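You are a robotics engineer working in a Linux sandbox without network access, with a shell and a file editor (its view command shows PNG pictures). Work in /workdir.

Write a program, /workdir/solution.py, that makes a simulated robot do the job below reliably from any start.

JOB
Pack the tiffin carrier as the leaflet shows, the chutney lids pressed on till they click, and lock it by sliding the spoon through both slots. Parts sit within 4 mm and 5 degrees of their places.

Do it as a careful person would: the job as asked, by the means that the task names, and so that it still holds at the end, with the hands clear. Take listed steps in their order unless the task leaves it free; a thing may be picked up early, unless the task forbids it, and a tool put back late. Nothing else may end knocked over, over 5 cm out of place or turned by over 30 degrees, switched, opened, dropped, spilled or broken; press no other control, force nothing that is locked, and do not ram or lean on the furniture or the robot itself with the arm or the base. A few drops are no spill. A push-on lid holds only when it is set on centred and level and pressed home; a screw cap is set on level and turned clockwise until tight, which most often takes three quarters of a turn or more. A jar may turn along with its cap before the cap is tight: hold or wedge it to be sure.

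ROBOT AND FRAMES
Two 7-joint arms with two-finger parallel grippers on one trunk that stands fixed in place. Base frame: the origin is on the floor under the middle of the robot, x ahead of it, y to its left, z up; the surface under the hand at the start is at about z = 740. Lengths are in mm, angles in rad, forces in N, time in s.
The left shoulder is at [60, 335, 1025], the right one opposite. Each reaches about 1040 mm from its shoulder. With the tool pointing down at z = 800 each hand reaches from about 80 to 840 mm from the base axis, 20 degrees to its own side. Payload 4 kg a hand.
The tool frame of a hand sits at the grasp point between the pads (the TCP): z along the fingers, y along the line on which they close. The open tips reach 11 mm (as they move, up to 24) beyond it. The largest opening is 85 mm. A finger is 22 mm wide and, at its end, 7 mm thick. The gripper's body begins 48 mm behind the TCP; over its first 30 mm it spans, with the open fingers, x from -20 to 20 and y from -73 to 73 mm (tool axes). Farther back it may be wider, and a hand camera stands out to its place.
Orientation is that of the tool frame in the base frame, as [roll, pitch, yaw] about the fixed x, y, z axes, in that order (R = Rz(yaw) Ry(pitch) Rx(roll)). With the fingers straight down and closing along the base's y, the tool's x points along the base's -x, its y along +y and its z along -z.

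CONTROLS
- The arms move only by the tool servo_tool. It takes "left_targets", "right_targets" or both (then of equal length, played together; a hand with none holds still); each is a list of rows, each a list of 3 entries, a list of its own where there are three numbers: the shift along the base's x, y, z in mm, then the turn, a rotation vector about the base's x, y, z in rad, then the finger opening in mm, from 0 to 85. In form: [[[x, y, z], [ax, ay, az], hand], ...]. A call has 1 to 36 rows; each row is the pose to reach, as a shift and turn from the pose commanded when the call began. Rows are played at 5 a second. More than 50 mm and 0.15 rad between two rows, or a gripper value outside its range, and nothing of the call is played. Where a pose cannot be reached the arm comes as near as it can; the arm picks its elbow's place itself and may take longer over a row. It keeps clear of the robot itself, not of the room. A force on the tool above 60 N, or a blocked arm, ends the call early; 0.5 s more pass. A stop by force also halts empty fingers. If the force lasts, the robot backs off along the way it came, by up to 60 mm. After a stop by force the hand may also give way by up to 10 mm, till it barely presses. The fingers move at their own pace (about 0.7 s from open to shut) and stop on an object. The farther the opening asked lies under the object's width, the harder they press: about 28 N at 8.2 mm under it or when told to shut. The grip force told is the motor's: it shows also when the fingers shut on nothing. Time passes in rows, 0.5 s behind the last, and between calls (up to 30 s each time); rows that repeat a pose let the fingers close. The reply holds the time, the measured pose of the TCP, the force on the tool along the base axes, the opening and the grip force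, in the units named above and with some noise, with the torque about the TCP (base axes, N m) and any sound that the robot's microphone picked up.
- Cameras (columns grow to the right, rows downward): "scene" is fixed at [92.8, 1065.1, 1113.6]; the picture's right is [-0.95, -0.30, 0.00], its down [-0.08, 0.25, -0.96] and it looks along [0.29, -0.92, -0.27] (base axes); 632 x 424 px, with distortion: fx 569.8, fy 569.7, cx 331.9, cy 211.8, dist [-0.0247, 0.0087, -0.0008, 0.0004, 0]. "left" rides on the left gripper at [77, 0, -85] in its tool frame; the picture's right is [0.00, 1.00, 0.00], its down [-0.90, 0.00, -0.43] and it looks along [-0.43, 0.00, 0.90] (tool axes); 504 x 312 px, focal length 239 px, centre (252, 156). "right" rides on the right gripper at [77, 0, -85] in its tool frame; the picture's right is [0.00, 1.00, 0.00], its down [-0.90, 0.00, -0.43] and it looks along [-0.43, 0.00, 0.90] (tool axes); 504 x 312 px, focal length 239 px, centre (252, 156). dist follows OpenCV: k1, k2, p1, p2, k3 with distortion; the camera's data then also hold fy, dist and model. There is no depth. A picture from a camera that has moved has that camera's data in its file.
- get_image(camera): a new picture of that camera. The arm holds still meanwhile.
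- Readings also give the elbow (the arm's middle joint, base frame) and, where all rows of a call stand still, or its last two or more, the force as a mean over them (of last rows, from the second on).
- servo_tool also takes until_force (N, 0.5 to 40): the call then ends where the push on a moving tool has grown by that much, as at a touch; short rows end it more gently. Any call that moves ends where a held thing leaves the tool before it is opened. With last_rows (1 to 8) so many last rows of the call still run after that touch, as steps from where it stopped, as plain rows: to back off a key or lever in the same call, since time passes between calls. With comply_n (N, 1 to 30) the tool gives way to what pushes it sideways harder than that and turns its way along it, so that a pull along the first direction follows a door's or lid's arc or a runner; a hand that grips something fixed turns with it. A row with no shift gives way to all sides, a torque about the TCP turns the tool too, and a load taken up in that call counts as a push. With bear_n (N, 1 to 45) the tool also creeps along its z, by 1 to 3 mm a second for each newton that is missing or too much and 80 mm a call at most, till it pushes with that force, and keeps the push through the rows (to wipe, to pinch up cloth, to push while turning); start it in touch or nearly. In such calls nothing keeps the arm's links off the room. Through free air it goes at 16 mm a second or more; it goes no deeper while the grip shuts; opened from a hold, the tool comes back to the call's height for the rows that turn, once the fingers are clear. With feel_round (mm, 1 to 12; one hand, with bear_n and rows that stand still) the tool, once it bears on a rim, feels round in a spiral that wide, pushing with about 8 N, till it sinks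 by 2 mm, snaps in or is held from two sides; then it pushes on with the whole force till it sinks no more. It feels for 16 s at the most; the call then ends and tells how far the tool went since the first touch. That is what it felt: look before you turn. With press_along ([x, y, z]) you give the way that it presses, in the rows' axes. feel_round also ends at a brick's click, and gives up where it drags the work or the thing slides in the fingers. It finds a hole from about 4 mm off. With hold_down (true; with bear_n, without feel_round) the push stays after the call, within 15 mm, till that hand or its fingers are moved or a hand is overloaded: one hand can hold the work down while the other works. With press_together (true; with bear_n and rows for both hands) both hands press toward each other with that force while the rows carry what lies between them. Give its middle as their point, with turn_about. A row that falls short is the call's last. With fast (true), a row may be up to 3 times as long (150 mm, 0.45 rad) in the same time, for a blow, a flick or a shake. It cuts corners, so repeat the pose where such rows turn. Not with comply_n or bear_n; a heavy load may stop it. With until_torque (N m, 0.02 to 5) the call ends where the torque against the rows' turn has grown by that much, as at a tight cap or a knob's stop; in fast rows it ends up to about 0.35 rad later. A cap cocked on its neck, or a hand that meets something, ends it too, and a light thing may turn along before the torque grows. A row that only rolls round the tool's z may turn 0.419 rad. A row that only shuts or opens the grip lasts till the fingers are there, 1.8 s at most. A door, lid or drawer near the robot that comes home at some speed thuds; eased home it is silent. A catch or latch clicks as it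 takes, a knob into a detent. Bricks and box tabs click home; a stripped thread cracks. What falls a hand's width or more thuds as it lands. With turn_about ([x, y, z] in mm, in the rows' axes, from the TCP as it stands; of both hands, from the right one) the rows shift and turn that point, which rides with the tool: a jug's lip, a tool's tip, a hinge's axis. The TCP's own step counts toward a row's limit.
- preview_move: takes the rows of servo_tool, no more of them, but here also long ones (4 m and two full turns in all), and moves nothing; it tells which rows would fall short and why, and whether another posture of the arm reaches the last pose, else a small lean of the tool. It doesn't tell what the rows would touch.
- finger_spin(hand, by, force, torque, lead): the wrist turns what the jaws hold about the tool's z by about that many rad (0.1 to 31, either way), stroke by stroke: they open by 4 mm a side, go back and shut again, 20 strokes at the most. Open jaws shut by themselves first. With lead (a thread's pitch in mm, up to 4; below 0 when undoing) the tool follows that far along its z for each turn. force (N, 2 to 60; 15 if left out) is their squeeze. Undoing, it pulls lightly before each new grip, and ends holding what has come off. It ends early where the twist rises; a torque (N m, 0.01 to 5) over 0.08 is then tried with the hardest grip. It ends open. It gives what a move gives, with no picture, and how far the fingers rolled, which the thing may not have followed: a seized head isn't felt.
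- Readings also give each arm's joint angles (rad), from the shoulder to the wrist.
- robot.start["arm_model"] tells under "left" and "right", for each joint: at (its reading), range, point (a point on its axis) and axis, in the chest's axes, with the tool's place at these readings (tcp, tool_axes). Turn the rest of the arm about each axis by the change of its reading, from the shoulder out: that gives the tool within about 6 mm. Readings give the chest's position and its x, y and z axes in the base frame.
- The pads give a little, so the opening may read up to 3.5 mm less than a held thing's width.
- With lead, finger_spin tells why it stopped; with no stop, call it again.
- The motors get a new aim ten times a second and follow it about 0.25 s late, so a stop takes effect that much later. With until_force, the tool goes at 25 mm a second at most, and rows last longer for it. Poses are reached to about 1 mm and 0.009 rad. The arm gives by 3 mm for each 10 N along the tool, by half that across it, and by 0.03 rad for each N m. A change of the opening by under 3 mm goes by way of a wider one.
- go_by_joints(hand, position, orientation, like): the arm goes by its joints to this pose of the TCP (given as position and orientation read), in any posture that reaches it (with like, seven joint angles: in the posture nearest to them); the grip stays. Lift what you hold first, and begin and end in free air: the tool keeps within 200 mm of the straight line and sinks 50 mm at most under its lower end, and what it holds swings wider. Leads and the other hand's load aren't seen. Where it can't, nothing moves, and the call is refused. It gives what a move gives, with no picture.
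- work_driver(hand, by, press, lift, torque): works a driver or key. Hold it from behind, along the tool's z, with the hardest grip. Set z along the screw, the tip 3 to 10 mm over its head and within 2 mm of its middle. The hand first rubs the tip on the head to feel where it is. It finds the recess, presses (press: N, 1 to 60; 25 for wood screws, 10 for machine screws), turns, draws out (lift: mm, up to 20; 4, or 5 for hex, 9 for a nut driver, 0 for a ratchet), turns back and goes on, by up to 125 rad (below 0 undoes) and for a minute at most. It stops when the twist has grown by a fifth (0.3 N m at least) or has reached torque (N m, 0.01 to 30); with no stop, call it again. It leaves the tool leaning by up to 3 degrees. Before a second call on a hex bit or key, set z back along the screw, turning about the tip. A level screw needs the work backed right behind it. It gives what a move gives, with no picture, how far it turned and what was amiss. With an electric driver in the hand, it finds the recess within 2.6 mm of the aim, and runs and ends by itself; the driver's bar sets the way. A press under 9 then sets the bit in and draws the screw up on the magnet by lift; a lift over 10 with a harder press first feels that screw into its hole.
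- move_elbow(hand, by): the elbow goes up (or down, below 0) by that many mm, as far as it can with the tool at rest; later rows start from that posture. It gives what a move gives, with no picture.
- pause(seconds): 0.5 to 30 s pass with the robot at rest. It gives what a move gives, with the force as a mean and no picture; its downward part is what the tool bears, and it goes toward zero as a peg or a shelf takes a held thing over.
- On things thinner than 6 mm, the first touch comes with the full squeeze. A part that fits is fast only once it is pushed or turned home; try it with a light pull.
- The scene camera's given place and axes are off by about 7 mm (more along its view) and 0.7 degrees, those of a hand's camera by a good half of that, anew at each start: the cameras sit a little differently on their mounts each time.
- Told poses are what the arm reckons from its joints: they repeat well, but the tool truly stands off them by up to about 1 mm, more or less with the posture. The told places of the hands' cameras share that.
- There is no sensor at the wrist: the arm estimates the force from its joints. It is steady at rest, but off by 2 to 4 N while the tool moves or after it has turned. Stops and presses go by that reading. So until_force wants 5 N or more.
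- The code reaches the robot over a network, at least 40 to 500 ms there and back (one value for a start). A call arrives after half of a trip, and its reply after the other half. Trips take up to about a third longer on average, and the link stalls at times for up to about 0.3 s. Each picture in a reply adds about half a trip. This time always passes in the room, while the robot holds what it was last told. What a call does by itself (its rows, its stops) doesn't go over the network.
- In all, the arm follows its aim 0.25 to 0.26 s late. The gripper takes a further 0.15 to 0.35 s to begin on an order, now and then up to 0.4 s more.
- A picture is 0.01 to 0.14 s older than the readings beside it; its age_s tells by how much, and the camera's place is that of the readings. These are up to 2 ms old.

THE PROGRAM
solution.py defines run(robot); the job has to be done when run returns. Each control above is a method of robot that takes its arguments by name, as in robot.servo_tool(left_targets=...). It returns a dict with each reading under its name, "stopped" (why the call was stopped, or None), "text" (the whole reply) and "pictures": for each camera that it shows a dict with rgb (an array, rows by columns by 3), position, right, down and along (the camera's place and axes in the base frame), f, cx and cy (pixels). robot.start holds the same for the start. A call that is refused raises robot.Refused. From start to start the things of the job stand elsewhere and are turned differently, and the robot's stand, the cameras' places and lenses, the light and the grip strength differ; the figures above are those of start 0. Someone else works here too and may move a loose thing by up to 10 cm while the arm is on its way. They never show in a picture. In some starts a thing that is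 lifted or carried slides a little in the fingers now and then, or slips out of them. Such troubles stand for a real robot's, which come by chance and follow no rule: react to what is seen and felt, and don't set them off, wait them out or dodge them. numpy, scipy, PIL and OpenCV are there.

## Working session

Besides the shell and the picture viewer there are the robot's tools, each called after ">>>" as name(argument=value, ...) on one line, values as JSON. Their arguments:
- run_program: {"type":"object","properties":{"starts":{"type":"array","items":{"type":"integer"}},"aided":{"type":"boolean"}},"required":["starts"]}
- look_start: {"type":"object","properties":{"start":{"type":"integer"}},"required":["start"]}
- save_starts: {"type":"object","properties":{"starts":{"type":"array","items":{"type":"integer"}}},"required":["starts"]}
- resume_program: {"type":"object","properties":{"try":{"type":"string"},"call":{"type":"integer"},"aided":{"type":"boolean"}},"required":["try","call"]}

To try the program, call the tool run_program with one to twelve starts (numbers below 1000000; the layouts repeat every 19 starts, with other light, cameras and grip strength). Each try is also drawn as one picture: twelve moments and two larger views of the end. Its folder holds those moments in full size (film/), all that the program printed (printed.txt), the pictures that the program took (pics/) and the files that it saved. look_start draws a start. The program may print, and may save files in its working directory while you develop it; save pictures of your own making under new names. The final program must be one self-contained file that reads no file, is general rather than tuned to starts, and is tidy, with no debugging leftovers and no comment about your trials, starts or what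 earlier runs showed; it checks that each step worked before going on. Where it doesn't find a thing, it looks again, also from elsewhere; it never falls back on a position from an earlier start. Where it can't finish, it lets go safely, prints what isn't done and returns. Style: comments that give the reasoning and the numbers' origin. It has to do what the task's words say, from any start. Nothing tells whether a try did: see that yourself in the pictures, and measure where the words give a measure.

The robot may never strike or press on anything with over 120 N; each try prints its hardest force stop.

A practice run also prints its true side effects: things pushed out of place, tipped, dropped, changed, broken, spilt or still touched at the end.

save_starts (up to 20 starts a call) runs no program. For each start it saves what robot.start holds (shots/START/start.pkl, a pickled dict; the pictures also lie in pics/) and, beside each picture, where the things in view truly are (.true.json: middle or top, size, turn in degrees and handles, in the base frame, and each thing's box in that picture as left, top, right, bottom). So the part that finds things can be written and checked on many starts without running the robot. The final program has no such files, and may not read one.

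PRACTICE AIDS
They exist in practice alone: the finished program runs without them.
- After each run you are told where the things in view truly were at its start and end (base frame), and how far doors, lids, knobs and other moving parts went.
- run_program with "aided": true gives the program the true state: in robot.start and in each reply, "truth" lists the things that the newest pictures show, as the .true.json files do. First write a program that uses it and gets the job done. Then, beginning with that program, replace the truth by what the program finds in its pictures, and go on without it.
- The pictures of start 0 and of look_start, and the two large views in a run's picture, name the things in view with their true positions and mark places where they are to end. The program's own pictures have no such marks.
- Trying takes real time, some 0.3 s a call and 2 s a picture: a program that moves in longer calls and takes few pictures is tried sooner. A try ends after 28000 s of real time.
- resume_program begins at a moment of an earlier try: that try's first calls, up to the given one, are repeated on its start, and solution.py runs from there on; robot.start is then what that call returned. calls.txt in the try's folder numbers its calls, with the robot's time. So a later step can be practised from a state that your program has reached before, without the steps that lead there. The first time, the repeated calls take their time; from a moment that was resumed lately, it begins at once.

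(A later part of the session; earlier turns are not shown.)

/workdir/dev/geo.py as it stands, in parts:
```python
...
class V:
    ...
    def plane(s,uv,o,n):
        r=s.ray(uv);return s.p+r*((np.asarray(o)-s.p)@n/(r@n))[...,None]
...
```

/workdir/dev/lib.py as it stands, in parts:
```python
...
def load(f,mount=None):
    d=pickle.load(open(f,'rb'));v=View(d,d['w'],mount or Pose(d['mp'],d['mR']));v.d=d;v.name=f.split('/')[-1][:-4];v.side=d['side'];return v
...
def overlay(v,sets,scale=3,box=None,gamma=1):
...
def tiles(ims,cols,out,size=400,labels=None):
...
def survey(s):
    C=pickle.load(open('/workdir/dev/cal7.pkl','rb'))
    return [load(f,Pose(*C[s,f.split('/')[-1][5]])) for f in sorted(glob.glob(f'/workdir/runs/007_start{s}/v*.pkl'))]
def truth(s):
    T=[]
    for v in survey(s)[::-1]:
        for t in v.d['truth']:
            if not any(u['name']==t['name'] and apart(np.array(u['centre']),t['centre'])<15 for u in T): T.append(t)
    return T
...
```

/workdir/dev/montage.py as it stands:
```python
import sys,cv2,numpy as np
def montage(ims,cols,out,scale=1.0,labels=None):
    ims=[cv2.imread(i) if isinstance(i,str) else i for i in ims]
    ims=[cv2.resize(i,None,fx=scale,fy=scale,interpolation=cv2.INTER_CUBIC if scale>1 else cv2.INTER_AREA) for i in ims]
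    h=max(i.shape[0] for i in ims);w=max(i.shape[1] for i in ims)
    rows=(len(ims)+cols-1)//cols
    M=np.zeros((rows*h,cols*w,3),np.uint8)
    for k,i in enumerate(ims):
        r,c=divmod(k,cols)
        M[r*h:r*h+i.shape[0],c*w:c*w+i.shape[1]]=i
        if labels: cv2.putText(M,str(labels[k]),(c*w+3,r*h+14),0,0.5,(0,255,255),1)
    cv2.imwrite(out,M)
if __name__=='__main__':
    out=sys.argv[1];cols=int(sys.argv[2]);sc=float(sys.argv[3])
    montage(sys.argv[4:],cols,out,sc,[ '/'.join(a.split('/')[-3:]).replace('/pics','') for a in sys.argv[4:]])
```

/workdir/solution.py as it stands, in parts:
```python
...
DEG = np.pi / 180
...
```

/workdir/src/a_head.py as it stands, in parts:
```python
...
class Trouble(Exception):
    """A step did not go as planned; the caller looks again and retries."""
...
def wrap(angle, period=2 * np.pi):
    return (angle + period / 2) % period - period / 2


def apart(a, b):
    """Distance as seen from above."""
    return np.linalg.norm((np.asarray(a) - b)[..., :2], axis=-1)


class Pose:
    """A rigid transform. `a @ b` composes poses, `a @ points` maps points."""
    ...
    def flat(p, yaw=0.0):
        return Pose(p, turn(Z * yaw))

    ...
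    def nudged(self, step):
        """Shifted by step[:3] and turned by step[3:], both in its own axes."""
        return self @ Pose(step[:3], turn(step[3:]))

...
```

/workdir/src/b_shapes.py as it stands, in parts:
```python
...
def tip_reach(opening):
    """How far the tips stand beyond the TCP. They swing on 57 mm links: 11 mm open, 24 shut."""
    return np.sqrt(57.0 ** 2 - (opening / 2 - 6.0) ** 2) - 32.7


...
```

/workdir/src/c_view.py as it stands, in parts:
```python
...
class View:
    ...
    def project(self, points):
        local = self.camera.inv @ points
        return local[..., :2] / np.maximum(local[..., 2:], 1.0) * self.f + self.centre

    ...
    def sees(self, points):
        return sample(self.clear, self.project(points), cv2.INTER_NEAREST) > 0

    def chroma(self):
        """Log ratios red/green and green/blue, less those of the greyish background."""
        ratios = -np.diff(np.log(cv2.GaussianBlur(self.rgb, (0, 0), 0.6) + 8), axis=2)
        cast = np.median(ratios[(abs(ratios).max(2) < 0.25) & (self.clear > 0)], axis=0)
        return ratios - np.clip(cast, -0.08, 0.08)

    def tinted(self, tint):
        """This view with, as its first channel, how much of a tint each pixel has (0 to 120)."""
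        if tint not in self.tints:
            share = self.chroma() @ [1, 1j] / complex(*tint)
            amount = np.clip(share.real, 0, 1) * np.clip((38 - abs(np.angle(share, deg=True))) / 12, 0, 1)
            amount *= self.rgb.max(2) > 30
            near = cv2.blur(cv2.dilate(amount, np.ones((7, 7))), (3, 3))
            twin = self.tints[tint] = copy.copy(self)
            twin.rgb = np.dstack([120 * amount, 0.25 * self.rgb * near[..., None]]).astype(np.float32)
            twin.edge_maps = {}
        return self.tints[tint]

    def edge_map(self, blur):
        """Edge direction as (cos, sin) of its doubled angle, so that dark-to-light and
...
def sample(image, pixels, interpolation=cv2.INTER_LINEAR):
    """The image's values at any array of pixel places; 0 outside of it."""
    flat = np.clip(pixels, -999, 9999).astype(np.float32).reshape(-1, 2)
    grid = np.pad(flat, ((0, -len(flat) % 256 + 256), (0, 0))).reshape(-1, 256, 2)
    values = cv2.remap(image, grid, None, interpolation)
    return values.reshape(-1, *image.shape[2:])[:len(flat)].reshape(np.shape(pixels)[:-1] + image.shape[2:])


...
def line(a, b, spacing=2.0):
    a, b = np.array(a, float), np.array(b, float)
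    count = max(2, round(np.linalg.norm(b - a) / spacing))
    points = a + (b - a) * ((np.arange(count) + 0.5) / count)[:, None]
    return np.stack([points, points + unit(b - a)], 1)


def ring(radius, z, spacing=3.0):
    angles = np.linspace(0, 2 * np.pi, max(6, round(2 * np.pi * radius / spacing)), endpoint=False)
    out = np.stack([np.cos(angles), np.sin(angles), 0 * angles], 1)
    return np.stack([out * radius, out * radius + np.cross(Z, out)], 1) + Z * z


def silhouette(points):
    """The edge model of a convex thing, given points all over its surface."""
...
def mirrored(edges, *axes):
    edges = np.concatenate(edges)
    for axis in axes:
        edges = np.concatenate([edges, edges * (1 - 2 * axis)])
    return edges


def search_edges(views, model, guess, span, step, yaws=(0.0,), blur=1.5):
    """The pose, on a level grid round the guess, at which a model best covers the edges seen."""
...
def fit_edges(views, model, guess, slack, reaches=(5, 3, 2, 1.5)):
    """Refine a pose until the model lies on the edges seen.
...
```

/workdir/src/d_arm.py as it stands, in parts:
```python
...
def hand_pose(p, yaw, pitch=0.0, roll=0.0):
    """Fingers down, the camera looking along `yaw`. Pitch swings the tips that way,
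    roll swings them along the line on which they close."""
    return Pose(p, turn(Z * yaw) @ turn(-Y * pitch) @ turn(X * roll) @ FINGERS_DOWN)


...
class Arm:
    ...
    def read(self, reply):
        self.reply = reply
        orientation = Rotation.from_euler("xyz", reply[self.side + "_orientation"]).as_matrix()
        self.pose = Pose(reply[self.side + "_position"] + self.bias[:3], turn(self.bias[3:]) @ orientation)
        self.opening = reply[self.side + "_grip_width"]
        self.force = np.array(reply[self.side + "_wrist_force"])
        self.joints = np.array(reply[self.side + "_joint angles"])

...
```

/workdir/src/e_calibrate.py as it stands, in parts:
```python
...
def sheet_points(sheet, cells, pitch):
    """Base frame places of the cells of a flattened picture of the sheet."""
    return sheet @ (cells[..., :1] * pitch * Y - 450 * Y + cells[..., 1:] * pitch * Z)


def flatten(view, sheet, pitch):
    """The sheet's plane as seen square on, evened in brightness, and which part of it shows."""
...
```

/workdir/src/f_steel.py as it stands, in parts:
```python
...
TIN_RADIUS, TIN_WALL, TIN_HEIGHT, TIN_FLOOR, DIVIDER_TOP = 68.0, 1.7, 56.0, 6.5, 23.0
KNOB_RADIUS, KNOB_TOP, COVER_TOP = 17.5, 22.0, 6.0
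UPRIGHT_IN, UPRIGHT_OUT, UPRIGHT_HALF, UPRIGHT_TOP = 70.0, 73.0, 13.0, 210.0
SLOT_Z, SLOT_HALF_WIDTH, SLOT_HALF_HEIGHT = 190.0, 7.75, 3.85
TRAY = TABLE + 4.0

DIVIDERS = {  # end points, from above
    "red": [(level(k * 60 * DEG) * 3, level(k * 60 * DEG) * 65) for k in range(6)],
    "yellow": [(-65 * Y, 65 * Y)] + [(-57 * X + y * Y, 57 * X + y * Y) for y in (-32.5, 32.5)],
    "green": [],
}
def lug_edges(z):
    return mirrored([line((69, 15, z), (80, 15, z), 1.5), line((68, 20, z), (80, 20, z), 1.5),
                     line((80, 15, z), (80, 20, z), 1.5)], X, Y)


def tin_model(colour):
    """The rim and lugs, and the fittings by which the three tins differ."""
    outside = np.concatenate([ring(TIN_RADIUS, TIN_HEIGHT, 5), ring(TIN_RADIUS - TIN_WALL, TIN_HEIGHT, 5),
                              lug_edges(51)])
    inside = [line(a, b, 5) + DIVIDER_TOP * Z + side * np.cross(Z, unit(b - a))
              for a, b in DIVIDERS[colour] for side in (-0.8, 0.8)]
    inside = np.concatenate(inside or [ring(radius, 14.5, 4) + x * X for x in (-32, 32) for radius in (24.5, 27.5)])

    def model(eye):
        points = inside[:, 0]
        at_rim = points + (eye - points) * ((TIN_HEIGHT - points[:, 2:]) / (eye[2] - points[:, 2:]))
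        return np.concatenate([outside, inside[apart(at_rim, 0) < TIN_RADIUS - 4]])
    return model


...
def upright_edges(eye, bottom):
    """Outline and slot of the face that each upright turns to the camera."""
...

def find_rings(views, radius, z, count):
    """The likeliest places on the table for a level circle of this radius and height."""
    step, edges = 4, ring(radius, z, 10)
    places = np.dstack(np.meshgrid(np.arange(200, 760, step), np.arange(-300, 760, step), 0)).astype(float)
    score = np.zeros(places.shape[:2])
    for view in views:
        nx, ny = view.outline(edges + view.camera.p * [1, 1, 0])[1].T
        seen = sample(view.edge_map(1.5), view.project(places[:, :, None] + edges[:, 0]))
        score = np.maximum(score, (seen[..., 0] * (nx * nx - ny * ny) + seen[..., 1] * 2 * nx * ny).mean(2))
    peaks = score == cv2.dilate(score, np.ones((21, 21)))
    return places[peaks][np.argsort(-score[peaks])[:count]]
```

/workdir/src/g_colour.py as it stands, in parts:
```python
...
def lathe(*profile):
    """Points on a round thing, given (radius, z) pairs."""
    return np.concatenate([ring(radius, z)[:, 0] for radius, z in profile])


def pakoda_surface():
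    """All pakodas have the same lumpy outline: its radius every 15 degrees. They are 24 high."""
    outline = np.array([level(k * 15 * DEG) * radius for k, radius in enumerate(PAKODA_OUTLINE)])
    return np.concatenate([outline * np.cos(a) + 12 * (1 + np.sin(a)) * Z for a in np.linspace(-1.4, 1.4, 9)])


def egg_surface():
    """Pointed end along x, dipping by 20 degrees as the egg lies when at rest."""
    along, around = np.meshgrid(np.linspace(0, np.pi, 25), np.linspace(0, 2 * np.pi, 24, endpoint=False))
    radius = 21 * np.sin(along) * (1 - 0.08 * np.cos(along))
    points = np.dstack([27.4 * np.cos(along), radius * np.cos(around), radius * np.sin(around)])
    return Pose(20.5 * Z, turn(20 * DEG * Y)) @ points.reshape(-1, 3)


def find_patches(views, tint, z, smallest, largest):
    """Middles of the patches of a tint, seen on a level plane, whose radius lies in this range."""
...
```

View /workdir/tmp/a.png

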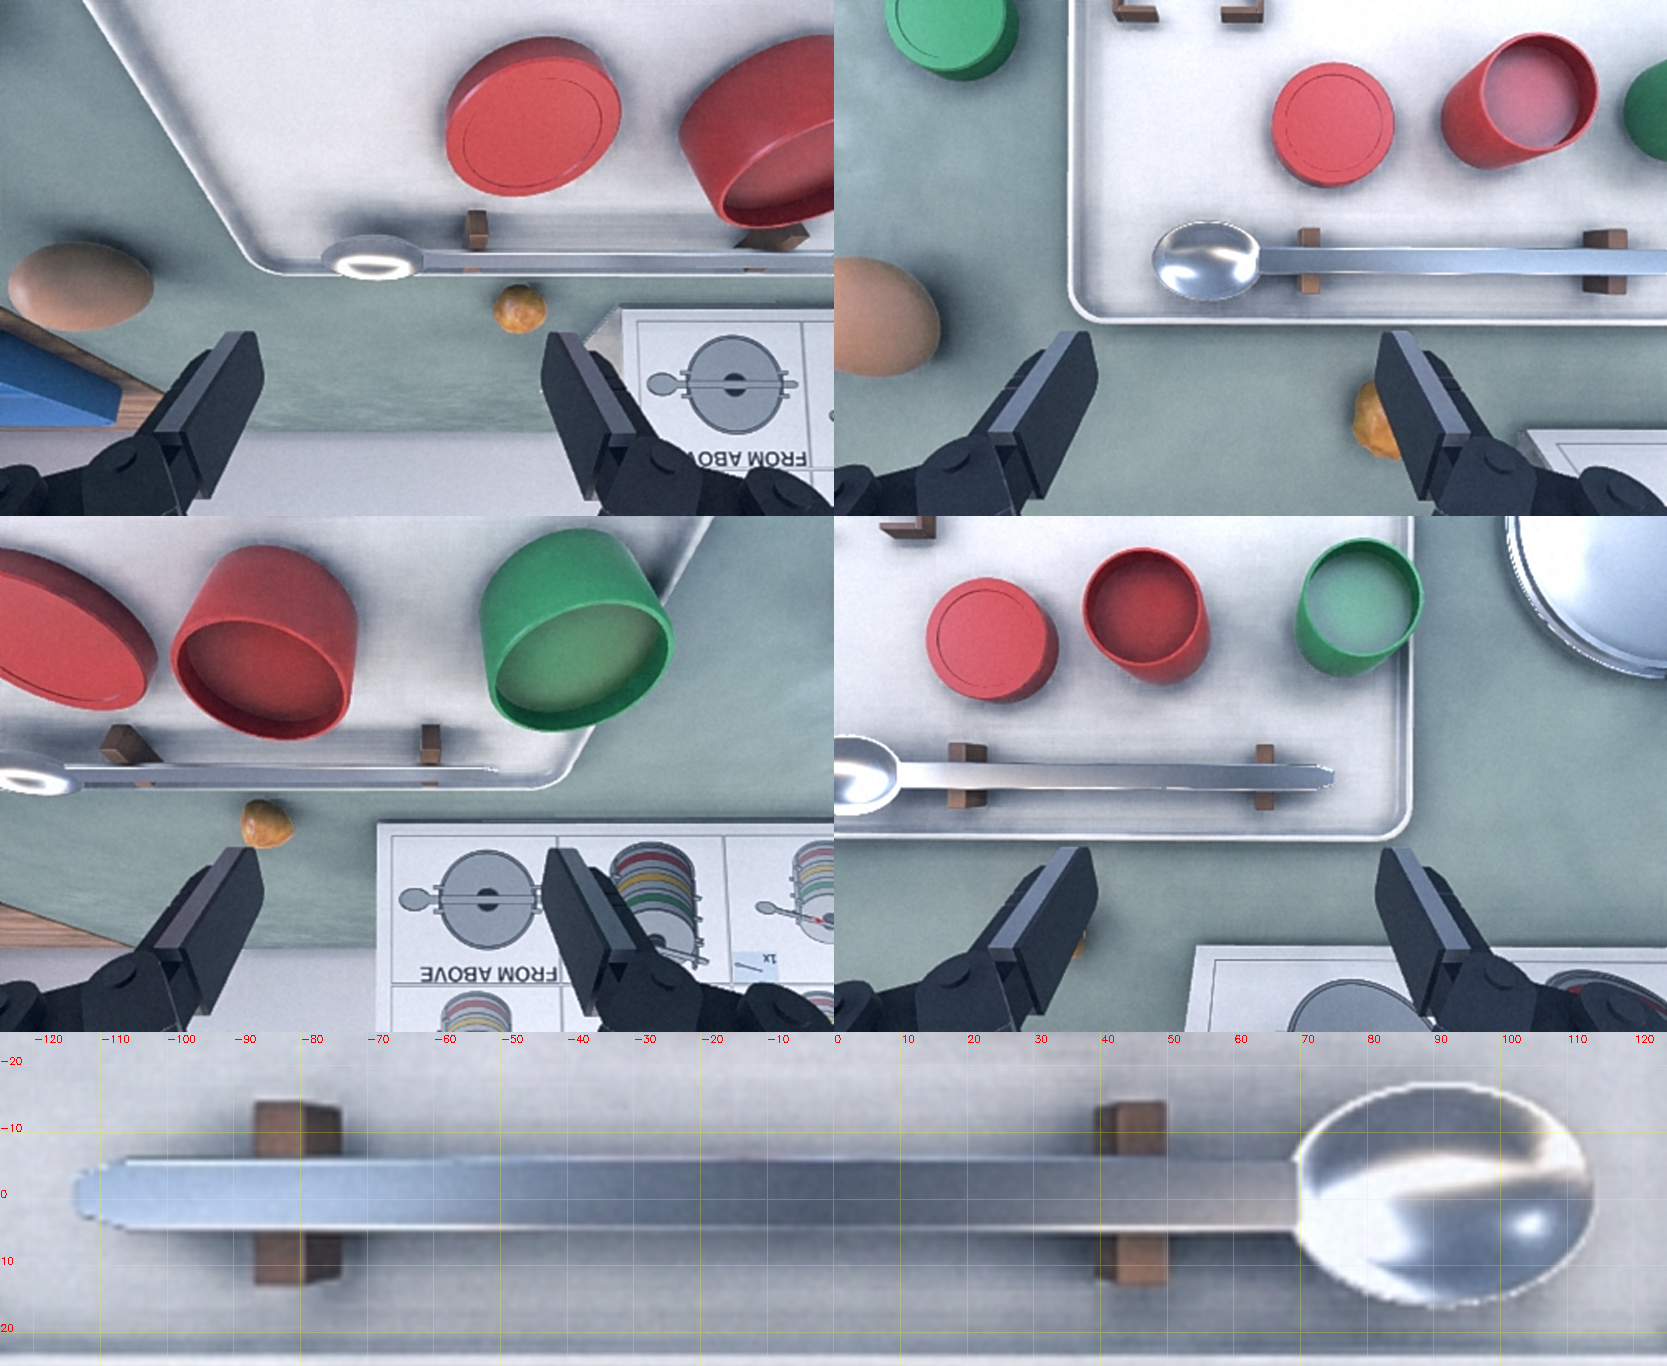

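```bash
cd /workdir && python - <<'EOF'
s=open('src/f_steel.py').read()
s=s.replace('''def tin_model(colour):
    """The rim and lugs, and the fittings by which the three tins differ."""
    outside = np.concatenate([ring(TIN_RADIUS, TIN_HEIGHT, 5), ring(TIN_RADIUS - TIN_WALL, TIN_HEIGHT, 5),
                              lug_edges(51)])
''','''def fittings_model(colour):
    """The dividers or rings inside a tin, by which the three tins differ."""
''')
s=s.replace('''        return np.concatenate([outside, inside[apart(at_rim, 0) < TIN_RADIUS - 4]])
    return model
''','''        return inside[apart(at_rim, 0) < TIN_RADIUS - 4]
    return model


def tin_model(colour):
    fittings = fittings_model(colour)
    outside = [ring(TIN_RADIUS, TIN_HEIGHT, 5), ring(TIN_RADIUS - TIN_WALL, TIN_HEIGHT, 5), lug_edges(51)]
    return lambda eye: np.concatenate(outside + [fittings(eye)])
''')
a=s.index("def find_rings")
s=s[:a]+'''def spoon_model(eye):
    """The spoon's outline; its origin is the middle of its bar's thickness, x points to the bowl."""
    bowl = ring(20, 0) * [23 / 20, 16 / 20, 1] + 89.5 * X
    bar = mirrored([line((-104, 5.5, 0), (66, 5.5, 0), 4), line((SPOON_TIP, 3, 0), (-105, 5.5, 0)),
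                    line((SPOON_TIP, 0, 0), (SPOON_TIP, 3, 0), 1)], Y)
    # The outline follows the bar's lower edge on the camera's side, else its upper edge.
    bar[..., 2] = np.where(bar[..., 1] * (eye[1] - bar[..., 1]) > 0, -1.5, 1.5)
    return np.concatenate([bar, bowl[bowl[:, 0, 0] > 69]])


def tray_rim(half_x, half_y):
    """The top of a tray's rim: 3 mm thick, 12 high, its corners rounded by 15."""
    edges = []
    for inset in (0, 3):
        corner = ring(15 - inset, 12)
        edges += [line((half_x - inset, 0, 12), (half_x - inset, half_y - 15, 12), 3),
                  line((0, half_y - inset, 12), (half_x - 15, half_y - inset, 12), 3),
                  corner[(corner[:, 0, :2] > 0).all(1)] + [half_x - 15, half_y - 15, 0]]
    return mirrored(edges, X, Y)


def white_tray_fittings():
    """The tops of the two egg cradles and the two spoon rests."""
    cradle = mirrored([line((x, 13, 15), (x, 33, 15)) for x in (23, 26)]
                      + [line((0, y, 15), (26, y, 15)) for y in (30, 33)], X, Y)
    rest = mirrored([line((0, 4, 15.5), (14, 4, 15.5)), line((14, 0, 15.5), (14, 4, 15.5))], X, Y)
    return np.concatenate([cradle + [x, -95, 0] for x in (-91.5, -21.5)] + [rest + [113, y, 0] for y in (-45, 83)])


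def find_anywhere(views, edges, count):
    """The likeliest places on the table for a level outline."""
    edges = edges[::max(1, len(edges) // 48)]
    places = np.dstack(np.meshgrid(np.arange(200, 760, 4), np.arange(-420, 760, 4), 0)).astype(float)
    score = np.zeros(places.shape[:2])
    for view in views:
        nx, ny = view.outline(edges + view.camera.p * [1, 1, 0])[1].T
        seen = sample(view.edge_map(1.5), view.project(places[:, :, None] + edges[:, 0]))
        score = np.maximum(score, (seen[..., 0] * (nx * nx - ny * ny) + seen[..., 1] * 2 * nx * ny).mean(2))
    peaks = score == cv2.dilate(score, np.ones((21, 21)))
    return places[peaks][np.argsort(-score[peaks])[:count]]


'''
s=s.replace("TRAY = TABLE + 4.0","SPOON_TIP = -112.5\nTRAY = TABLE + 4.0")
open('src/f_steel.py','w').write(s)
EOF
cat > src/h_parts.py <<'EOF'
# ---------------------------------------------------------------- the parts and how to hold them

Grip = namedtuple("Grip", "cost hand width")  # `hand` is the tool's pose in the part's axes


def pinch(point, width, bite, yaw, pitch=0.0, roll=0.0, cost=0.0):
    """A grip on a point with the pads reaching `bite` below it. Leaning pads take it near
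    their lowest corner."""
    shortest = bite / (np.cos(pitch) + abs(np.sin(pitch)))
    inset = np.interp(abs(pitch), [0, 25 * DEG], [11, min(11, max(shortest, 3))])
    depth = (bite - inset * abs(np.sin(pitch))) / np.cos(pitch)
    hand = hand_pose(point, yaw, pitch, roll)
    hand = hand.nudged([np.sign(pitch) * (11 - inset), 0, depth - tip_reach(width), 0, 0, 0])
    return Grip(cost + (pitch / (18 * DEG)) ** 2 + (roll / (9 * DEG)) ** 2, hand, width)


def angles(limit, step):
    return np.arange(-limit, limit + 1, step) * DEG


def tin_grips():
    """By the wall, a quarter turn from the lugs, so that the hand clears the uprights."""
    return [pinch((0, TIN_RADIUS - TIN_WALL / 2, TIN_HEIGHT - 12), TIN_WALL, 12, yaw, pitch, cost=4 * abs(pitch))
            for yaw in (0, np.pi) for pitch in angles(20, 10)]


def pakoda_grips():
    """Across its short side, or nearly: only so do the fingers fit inside the tin's wall."""
    return [pinch(12 * Z, 30, 4, side + skew, pitch, roll, (skew / (9 * DEG)) ** 2) for side in (0, np.pi)
            for skew in angles(16, 8) for pitch in angles(42, 7) for roll in angles(10, 5)]


def egg_grips():
    return [pinch(20 * Z, 2 * np.hypot(20.5 * np.cos(yaw), 27 * np.sin(yaw)), 5, yaw, pitch, roll,
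                  2 * np.sin(2 * yaw) ** 2 + np.sin(yaw) ** 2)
            for yaw in angles(180, 15)[1:] for pitch in angles(32, 8) for roll in angles(21, 7)]


def round_grips(radius, z, bite, most_pitch):
    return [pinch(z * Z, 2 * radius, bite, 0, pitch, cost=8 * abs(pitch)) for pitch in angles(most_pitch, 8)]


class Part:
    """One loose thing: its looks, its shape, the ways to hold it and where it was last seen.

    `turns` is the number of yaws in which it looks the same; 24 stands for round.
    `squeeze` is how far under its width the fingers are told to close (8.2 mm give 28 N).
    """

    def __init__(self, name, surface, turns, grips=(), model=None, tint=None, squeeze=8.5):
        self.name, self.surface, self.turns, self.squeeze = name, surface, turns, squeeze
        self.model, self.tint = model or silhouette(surface), TINTS.get(tint)
        self.grips = sorted(grips, key=lambda grip: grip.cost)
        self.spins = [Pose.flat((0, 0, 0), 2 * np.pi * k / turns) for k in range(turns)]
        self.radius, self.height = apart(surface, 0).max(), surface[:, 2].max()
        self.pose = None

    def shown_in(self, views, pose):
        """Those of the views that would show most of it at this pose, prepared for its tint."""
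        views = [view for view in views if view.sees(pose @ self.surface[::7]).mean() > 0.4]
        return [view.tinted(self.tint) for view in views] if self.tint else views

    def sight(self, views, guess, span, sweep, rise=0.2, tilt=0.001):
        """Search within `span` and `sweep` of a guess, then refine. Returns pose and score."""
        views = self.shown_in(views, guess)
        if not views:
            return guess, 0.0
        step = 2.0
        sweep = 0 if self.turns == 24 else min(sweep, np.pi / self.turns)
        yaws = np.linspace(-sweep, sweep, 1 + 2 * int(np.ceil(sweep * self.radius / (1.6 * step))))
        pose = search_edges(views, self.model, guess, span, step, yaws)[0]
        slack = [4, 4, rise, tilt, tilt, 0.001 if self.turns == 24 else 0.1]
        pose = fit_edges(views, self.model, pose, slack, (3, 2, 1.5, 1.5))[0]
        return pose, search_edges(views, self.model, pose, 0, step, blur=1.0)[1]


def make_frame():
    heights = np.arange(6, UPRIGHT_TOP + 1, 4.0)
    halves = np.interp(heights, [197, UPRIGHT_TOP], [UPRIGHT_HALF, 4])
    uprights = [(x, half * share, z) for z, half in zip(heights, halves)
                for share in (0, 0.5, 1) for x in (UPRIGHT_IN, UPRIGHT_OUT)]
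    surface = np.concatenate([np.unique(mirrored([uprights], X, Y), axis=0), lathe((72.5, 8))])
    return Part("frame", surface, 2, model=frame_model)


def make_tin(colour):
    wall = lathe((TIN_RADIUS - TIN_WALL, TIN_HEIGHT), (TIN_RADIUS - TIN_WALL, 40), (TIN_RADIUS - TIN_WALL, 26),
                 *[(TIN_RADIUS, z) for z in (0, 14, 28, 42, TIN_HEIGHT)])
    return Part(colour + " tin", np.concatenate([wall, lug_edges(51)[::2, 0]]), 2, tin_grips(), tin_model(colour))


def make_cover():
    surface = np.concatenate([lathe((TIN_RADIUS, 0), (TIN_RADIUS, COVER_TOP), (KNOB_RADIUS, KNOB_TOP)),
                              lug_edges(COVER_TOP)[::2, 0]])
    grips = [pinch(15 * Z, 2 * KNOB_RADIUS, 6, yaw, pitch) for yaw in angles(180, 30)[1:] for pitch in angles(16, 8)]
    return Part("tiffin lid", surface, 2, grips, cover_model)


def make_pakoda():
    return Part("pakoda", pakoda_surface(), 1, pakoda_grips(), tint="pakoda", squeeze=6)


def make_egg():
    return Part("egg", egg_surface(), 1, egg_grips(), tint="egg", squeeze=6)


def make_pot(colour):
    surface = lathe((20.5, 0), (22.3, 2.5), (22.7, 12), (22.8, 22), (POT_RADIUS, POT_HEIGHT))
    return Part(colour + " pot", surface, 24, round_grips(POT_RADIUS, 23, 8, 24), tint=colour)


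def make_cap(colour):
    surface = lathe((CAP_RADIUS, 0), (CAP_RADIUS, 5), (CAP_RADIUS, CAP_HEIGHT))
    return Part(colour + " pot lid", surface, 24, round_grips(CAP_RADIUS, 6, 4.5, 16), tint=colour)


def make_spoon():
    outline = spoon_model(100 * Z)[:, 0] * [1, 1, 0]
    return Part("spoon", np.concatenate([outline + 2 * Z, outline - 2 * Z]), 1, model=spoon_model)


EOF
cat > src/i_bench.py <<'EOF'
# ---------------------------------------------------------------- what stands where

WHITE_TRAY, RED_TRAY = (138, 148), (154, 174)  # half sizes
CELL = 5.0  # of the height map


class Bench:
    """The things on the table, as last seen."""

    def __init__(self):
        self.frame, self.cover, self.spoon = make_frame(), make_cover(), make_spoon()
        self.tins = {colour: make_tin(colour) for colour in DIVIDERS}
        self.pakodas, self.eggs = [make_pakoda() for _ in range(6)], [make_egg() for _ in range(2)]
        self.pots = {colour: make_pot(colour) for colour in ("green", "red")}
        self.caps = {colour: make_cap(colour) for colour in self.pots}
        self.loose = [*self.tins.values(), self.cover, self.spoon, *self.pakodas, *self.eggs,
                      *self.pots.values(), *self.caps.values()]
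        self.packed = [self.frame]
        self.top = self.frame  # the uppermost steel part in the frame
        self.trays = {}
        self.fixed = np.zeros((0, 3))

    def obstacles(self, *without):
        parts = [part for part in self.loose + self.packed if part.pose and part not in without]
        return np.concatenate([self.fixed] + [part.pose @ part.surface for part in parts])

    def floor(self, p):
        on_tray = any((abs(pose.inv @ p)[:2] < size).all() for size, pose in self.trays.items())
        return TRAY if on_tray else TABLE

    def standing(self, pose):
        return Pose.flat([*pose.p[:2], self.floor(pose.p)], pose.yaw)

    def heights(self, load=None, berth=0):
        """A function that tells how high things stand within 20 mm of given points.
        The frame counts as a pillar of radius `berth`."""
        def cells(points):
            return tuple(np.clip((points[:, :2] + [200, 900]) / CELL, 0, [259, 379]).astype(int).T)

        points = self.obstacles(load)
        if berth and self.frame.pose:
            pillar = lathe(*[(radius, UPRIGHT_TOP) for radius in range(10, berth, 20)])
            points = np.concatenate([points, self.frame.pose @ pillar])
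        grid = np.full((260, 380), TRAY + 40)  # as high as an egg, should one have been moved
        np.maximum.at(grid, cells(points), points[:, 2])
        grid = cv2.dilate(grid, np.ones((9, 9)))
        return lambda points: grid[cells(points)]

    def note_fixtures(self, views, sheet):
        """Find the trays and how far the leaflet reaches along its plane."""
        for size in (WHITE_TRAY, RED_TRAY):
            rim = tray_rim(*size)
            fittings = white_tray_fittings() if size == WHITE_TRAY else rim[:0]
            edges = np.concatenate([rim, fittings])
            tray = Part("tray", edges[:, 0], 1, model=lambda eye: edges[::5])
            guesses = [Pose.flat(p + TABLE * Z, yaw) for yaw in angles(4, 4)
                       for p in find_anywhere(views, Pose.flat(TABLE * Z, yaw) @ rim, 1)]
            self.trays[size] = max((tray.sight(views, guess, 6, 2 * DEG) for guess in guesses), key=score_of)[0]
            self.fixed = np.concatenate([self.fixed, self.trays[size] @ tray.surface])
        # The sheet is 460 wide; where it stands, views agree on what the plane shows.
        pitch = 4
        flats = [flatten(view, sheet, pitch) for view in views]
        agreement = sum((a * b * m * n)[:60].sum(0) for (a, m), (b, n) in itertools.combinations(flats, 2))
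        agreement = np.minimum(agreement / np.percentile(agreement, 70), 1)
        first = np.convolve(agreement, np.ones(460 // pitch), "valid").argmax()
        cells = np.dstack(np.meshgrid(np.arange(first - 6, first + 460 // pitch + 6, 2), np.arange(0, 78, 2)))
        self.fixed = np.concatenate([self.fixed, sheet_points(sheet, cells, pitch).reshape(-1, 3)])

    def note_steel(self, views):
        """Find the frame with what is packed in it, and the tins and lid that are still loose."""
        def sightings(part, z, rim):
            places = find_anywhere(views, ring(rim[0], z + rim[1]), 6)
            return [part.sight(views, Pose(p + z * Z), 4, np.pi) for p in places]

        rims = {self.frame: (72.5, 6), self.cover: (TIN_RADIUS, COVER_TOP)}
        tin_rim = (TIN_RADIUS - TIN_WALL / 2, TIN_HEIGHT)
        z = self.top.pose.p[2] if self.top.pose else TABLE
        self.shift_stack(max(sightings(self.top, z, rims.get(self.top, tin_rim)), key=score_of)[0])
        if self.cover in self.loose:
            self.cover.pose = self.standing(max(sightings(self.cover, TRAY, rims[self.cover]), key=score_of)[0])
        colours = [colour for colour, tin in self.tins.items() if tin in self.loose]
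        scores = []
        for colour in colours:
            tin = self.tins[colour]
            scores.append([(pose, score and score + search_edges(
                tin.shown_in(views, pose), fittings_model(colour), pose, 2, 1)[1])
                for pose, score in sightings(tin, TRAY, tin_rim)])
        order = max(itertools.permutations(range(6), len(colours)),
                    key=lambda order: sum(row[k][1] for row, k in zip(scores, order)))
        for colour, row, k in zip(colours, scores, order):
            self.tins[colour].pose = self.standing(row[k][0])

    def note_spoon(self, views):
        if self.spoon in self.loose:
            on_rests = self.trays[WHITE_TRAY] @ Pose.flat((113, 0, 17), -np.pi / 2)
            self.spoon.pose = self.spoon.sight(views, on_rests, 4, 2 * DEG)[0]

    def sightings(self, part, views, z):
        """Everything in the views that could be this coloured part standing at about this height."""
        found = []
        for p in find_patches(views, part.tint, z + part.height / 2, 0.45 * part.radius, 1.3 * part.radius):
            pose, score = part.sight(views, Pose([*p[:2], z]), 8, np.pi, rise=2)
            inside = pose @ ring(0.55 * part.radius, 0.8 * part.height)[:, 0]
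            seen = np.concatenate([sample(view.chroma(), view.project(inside))[view.sees(inside)] for view in views])
            if score > 0.4 and len(seen):
                seen = seen[np.argsort(np.linalg.norm(seen, axis=1))[len(seen) // 2:]].mean(0)
                if min([*TINTS.values(), (0.08, 0.04)], key=lambda tint: apart(seen, tint)) == part.tint:
                    found.append((pose, score))
        return found

    def note_coloured(self, views):
        """Give each loose coloured part the best sighting that no other part explains better."""
        parts = [part for part in self.loose if part.tint]
        found = [(score, name, pose) for name, part in {part.name: part for part in parts}.items()
                 for pose, score in self.sightings(part, views, TABLE + 2)
                 if apart(pose.p, self.frame.pose.p) > TIN_RADIUS + 10]
        for part in parts:
            part.pose = None
        for score, name, pose in sorted(found, key=lambda entry: -entry[0]):
            waiting = [part for part in parts if part.name == name and not part.pose]
            if waiting and all(apart(part.pose.p, pose.p) > 22 for part in parts if part.pose):
                waiting[0].pose = self.standing(pose)

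    def shift_stack(self, pose):
        """The uppermost steel part was seen at this pose; all that is packed went with it."""
        if self.top.pose:
            pose = min((pose @ spin for spin in self.top.spins), key=lambda p: abs(wrap(p.yaw - self.top.pose.yaw)))
            shift = pose @ self.top.pose.inv
            for part in self.packed:
                part.pose = shift @ part.pose
        self.top.pose = pose

    def note_stack(self, views, span=8):
        """Bring the frame and its contents up to date from close views."""
        pose, score = self.top.sight(views, self.top.pose, span, span / 100)
        if score < STACK_SCORE:
            raise Trouble("the frame is not where it was")
        self.shift_stack(pose)
        if self.top is not self.frame:
            bottom = min(self.top.pose.p[2] - TABLE + TIN_HEIGHT, 172)
            self.frame.pose = fit_edges(views, lambda eye: upright_edges(eye, bottom), self.frame.pose,
                                        [0.5, 0.5, 0.01, 1e-4, 1e-4, 0.007], (3, 2, 1.5))[0]


def score_of(sighting):
    return sighting[1]


STACK_SCORE = 0.1
EOF
python - <<'EOF'
s=open('/workdir/src/c_view.py').read()
s=s.replace("    def chroma(self):","    @functools.cached_property\n    def chroma(self):").replace("self.chroma()","self.chroma")
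open('/workdir/src/c_view.py','w').write(s)
s=open('/workdir/src/i_bench.py').read().replace("view.chroma()","view.chroma")
open('/workdir/src/i_bench.py','w').write(s)
EOF
cat > dev/t12.py <<'EOF'
exec(open('/workdir/dev/lib.py').read())
NM={'frame':'frame','red tin':'red-b','yellow tin':'yellow-b','green tin':'green-b','tiffin lid':'tiffin lid','spoon':'spoon','pakoda':'pakoda','egg':'egg','red pot':'tomato','green pot':'mint'}
C=pickle.load(open('dev/cal7.pkl','rb'));ims=[]
for s in map(int,sys.argv[1:]):
    al=survey(s);vs=[al[k] for k in (4,5,10,11)];T=truth(s);t0=time.time()
    B=Bench();B.note_fixtures(al,Pose(*C[s,'sheet']));t1=time.time();B.note_steel(vs);t2=time.time();B.note_spoon(vs);B.note_coloured(vs)
    o=[]
    for p in B.loose+B.packed:
        if p.pose is None: o.append(p.name+' MISSING');continue
        if p.name not in NM: continue
        t=min([t for t in T if NM[p.name] in t['name']],key=lambda t:apart(p.pose.p,t['centre']))
        o.append(f"{p.name[:5]} {apart(p.pose.p,t['centre']):.1f}/{wrap(p.pose.yaw/DEG-t['yaw'],360/p.turns):.0f}")
    print(s,', '.join(o),f'{t1-t0:.0f} {t2-t1:.0f} {time.time()-t2:.0f}s')
    pickle.dump(dict(parts=[(p.pose.p,p.pose.R) if p.pose else None for p in B.loose+B.packed],fixed=B.fixed,trays={k:(v.p,v.R) for k,v in B.trays.items()}),open(f'tmp/bench{s}.pkl','wb'))
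    ims+=[overlay(vs[0],[B.obstacles()],2),overlay(vs[2],[B.obstacles()],2)]
tiles(ims[:4],2,'tmp/a.png',(1000,620))
EOF
python dev/t12.py 0 21 24 25 27 29 31 35
```

```text
0 red t 1.5/-0, yello 2.8/-0, green 1.5/-1, tiffi 2.1/-0, spoon 1.6/0, pakod 1.3/5, pakod 1.1/-4, pakod 2.9/161, pakod 4.4/-6, pakod 1.8/-5, pakod 1.2/-72, egg 1.9/3, egg 1.8/-2, green 0.3/-3, red p 0.8/-0, frame 0.7/1 22 17 4s
21 red t 0.4/-0, yello 152.0/39, green 1.0/-0, tiffi 0.9/-0, spoon 1.7/0, pakod 0.7/-5, pakod 0.8/1, pakod 0.3/-5, pakod 0.5/5, pakod 1.7/2, pakod 2.5/-2, egg 1.4/6, egg 2.3/-174, green 2.0/-4, red p 1.3/-5, frame 1.0/0 25 16 6s
24 red t 2.0/-0, yello 2.1/-0, green 1.6/-0, tiffi 1.1/-0, spoon 0.7/0, pakod 0.5/-5, pakod 1.3/2, pakod 0.2/1, pakod 0.6/4, pakod 0.7/-2, pakod 3.8/-127, egg 2.8/2, egg 0.9/2, green 1.5/4, red p 2.3/2, frame 1.8/-0 18 12 5s
25 red t 1.9/0, yello 2.7/0, green 1.6/0, tiffi 1.8/0, spoon 2.2/0, pakod 1.4/6, pakod 1.6/2, pakod 0.0/10, pakod 1.7/11, pakod 1.1/-4, pakod 0.8/-4, egg 0.2/0, egg 0.6/-1, green 1.9/-3, red p 1.0/-5, frame 1.4/-1 19 14 5s
27 red t 0.9/0, yello 2.7/0, green 1.6/0, tiffi 2.0/0, spoon 1.9/0, pakod 1.1/-5, pakod 1.4/-1, pakod 0.3/-2, pakod 0.7/2, pakod 0.5/0, pakod 0.7/2, egg 1.3/1, egg 1.2/-6, green 0.2/0, red p 0.5/-4, frame 0.5/0 18 18 4s
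29 red t 2.3/1, yello 3.3/-0, green 3.1/0, tiffi 1.5/-0, spoon 1.5/0, pakod 2.0/4, pakod 0.4/5, pakod 0.4/2, pakod 0.4/5, pakod 2.8/-9, pakod 0.8/7, egg 0.5/-3, egg 1.1/176, green 0.8/5, red p 1.2/1, frame 0.6/-1 19 15 6s
31 red t 1.9/0, yello 2.4/-0, green 1.9/-0, tiffi 2.3/-0, spoon 2.5/-0, pakod 2.7/4, pakod 1.4/10, pakod 3.2/-7, pakod 2.3/4, pakod 1.5/0, pakod 4.8/162, egg 2.4/-9, egg 2.8/-1, green 1.9/-7, red p 1.6/7, frame 1.1/-1 21 17 5s
35 red t 1.0/0, yello 1.0/-0, green 0.5/-0, tiffi 1.7/0, spoon 3.1/-0, pakod 0.2/-1, pakod 2.5/-0, pakod 0.3/2, pakod 0.5/8, pakod 0.7/7, pakod 1.1/-3, egg 3.1/5, egg 2.2/164, green 0.7/-0, red p 0.7/5, frame 1.3/-1 17 16 4s
```

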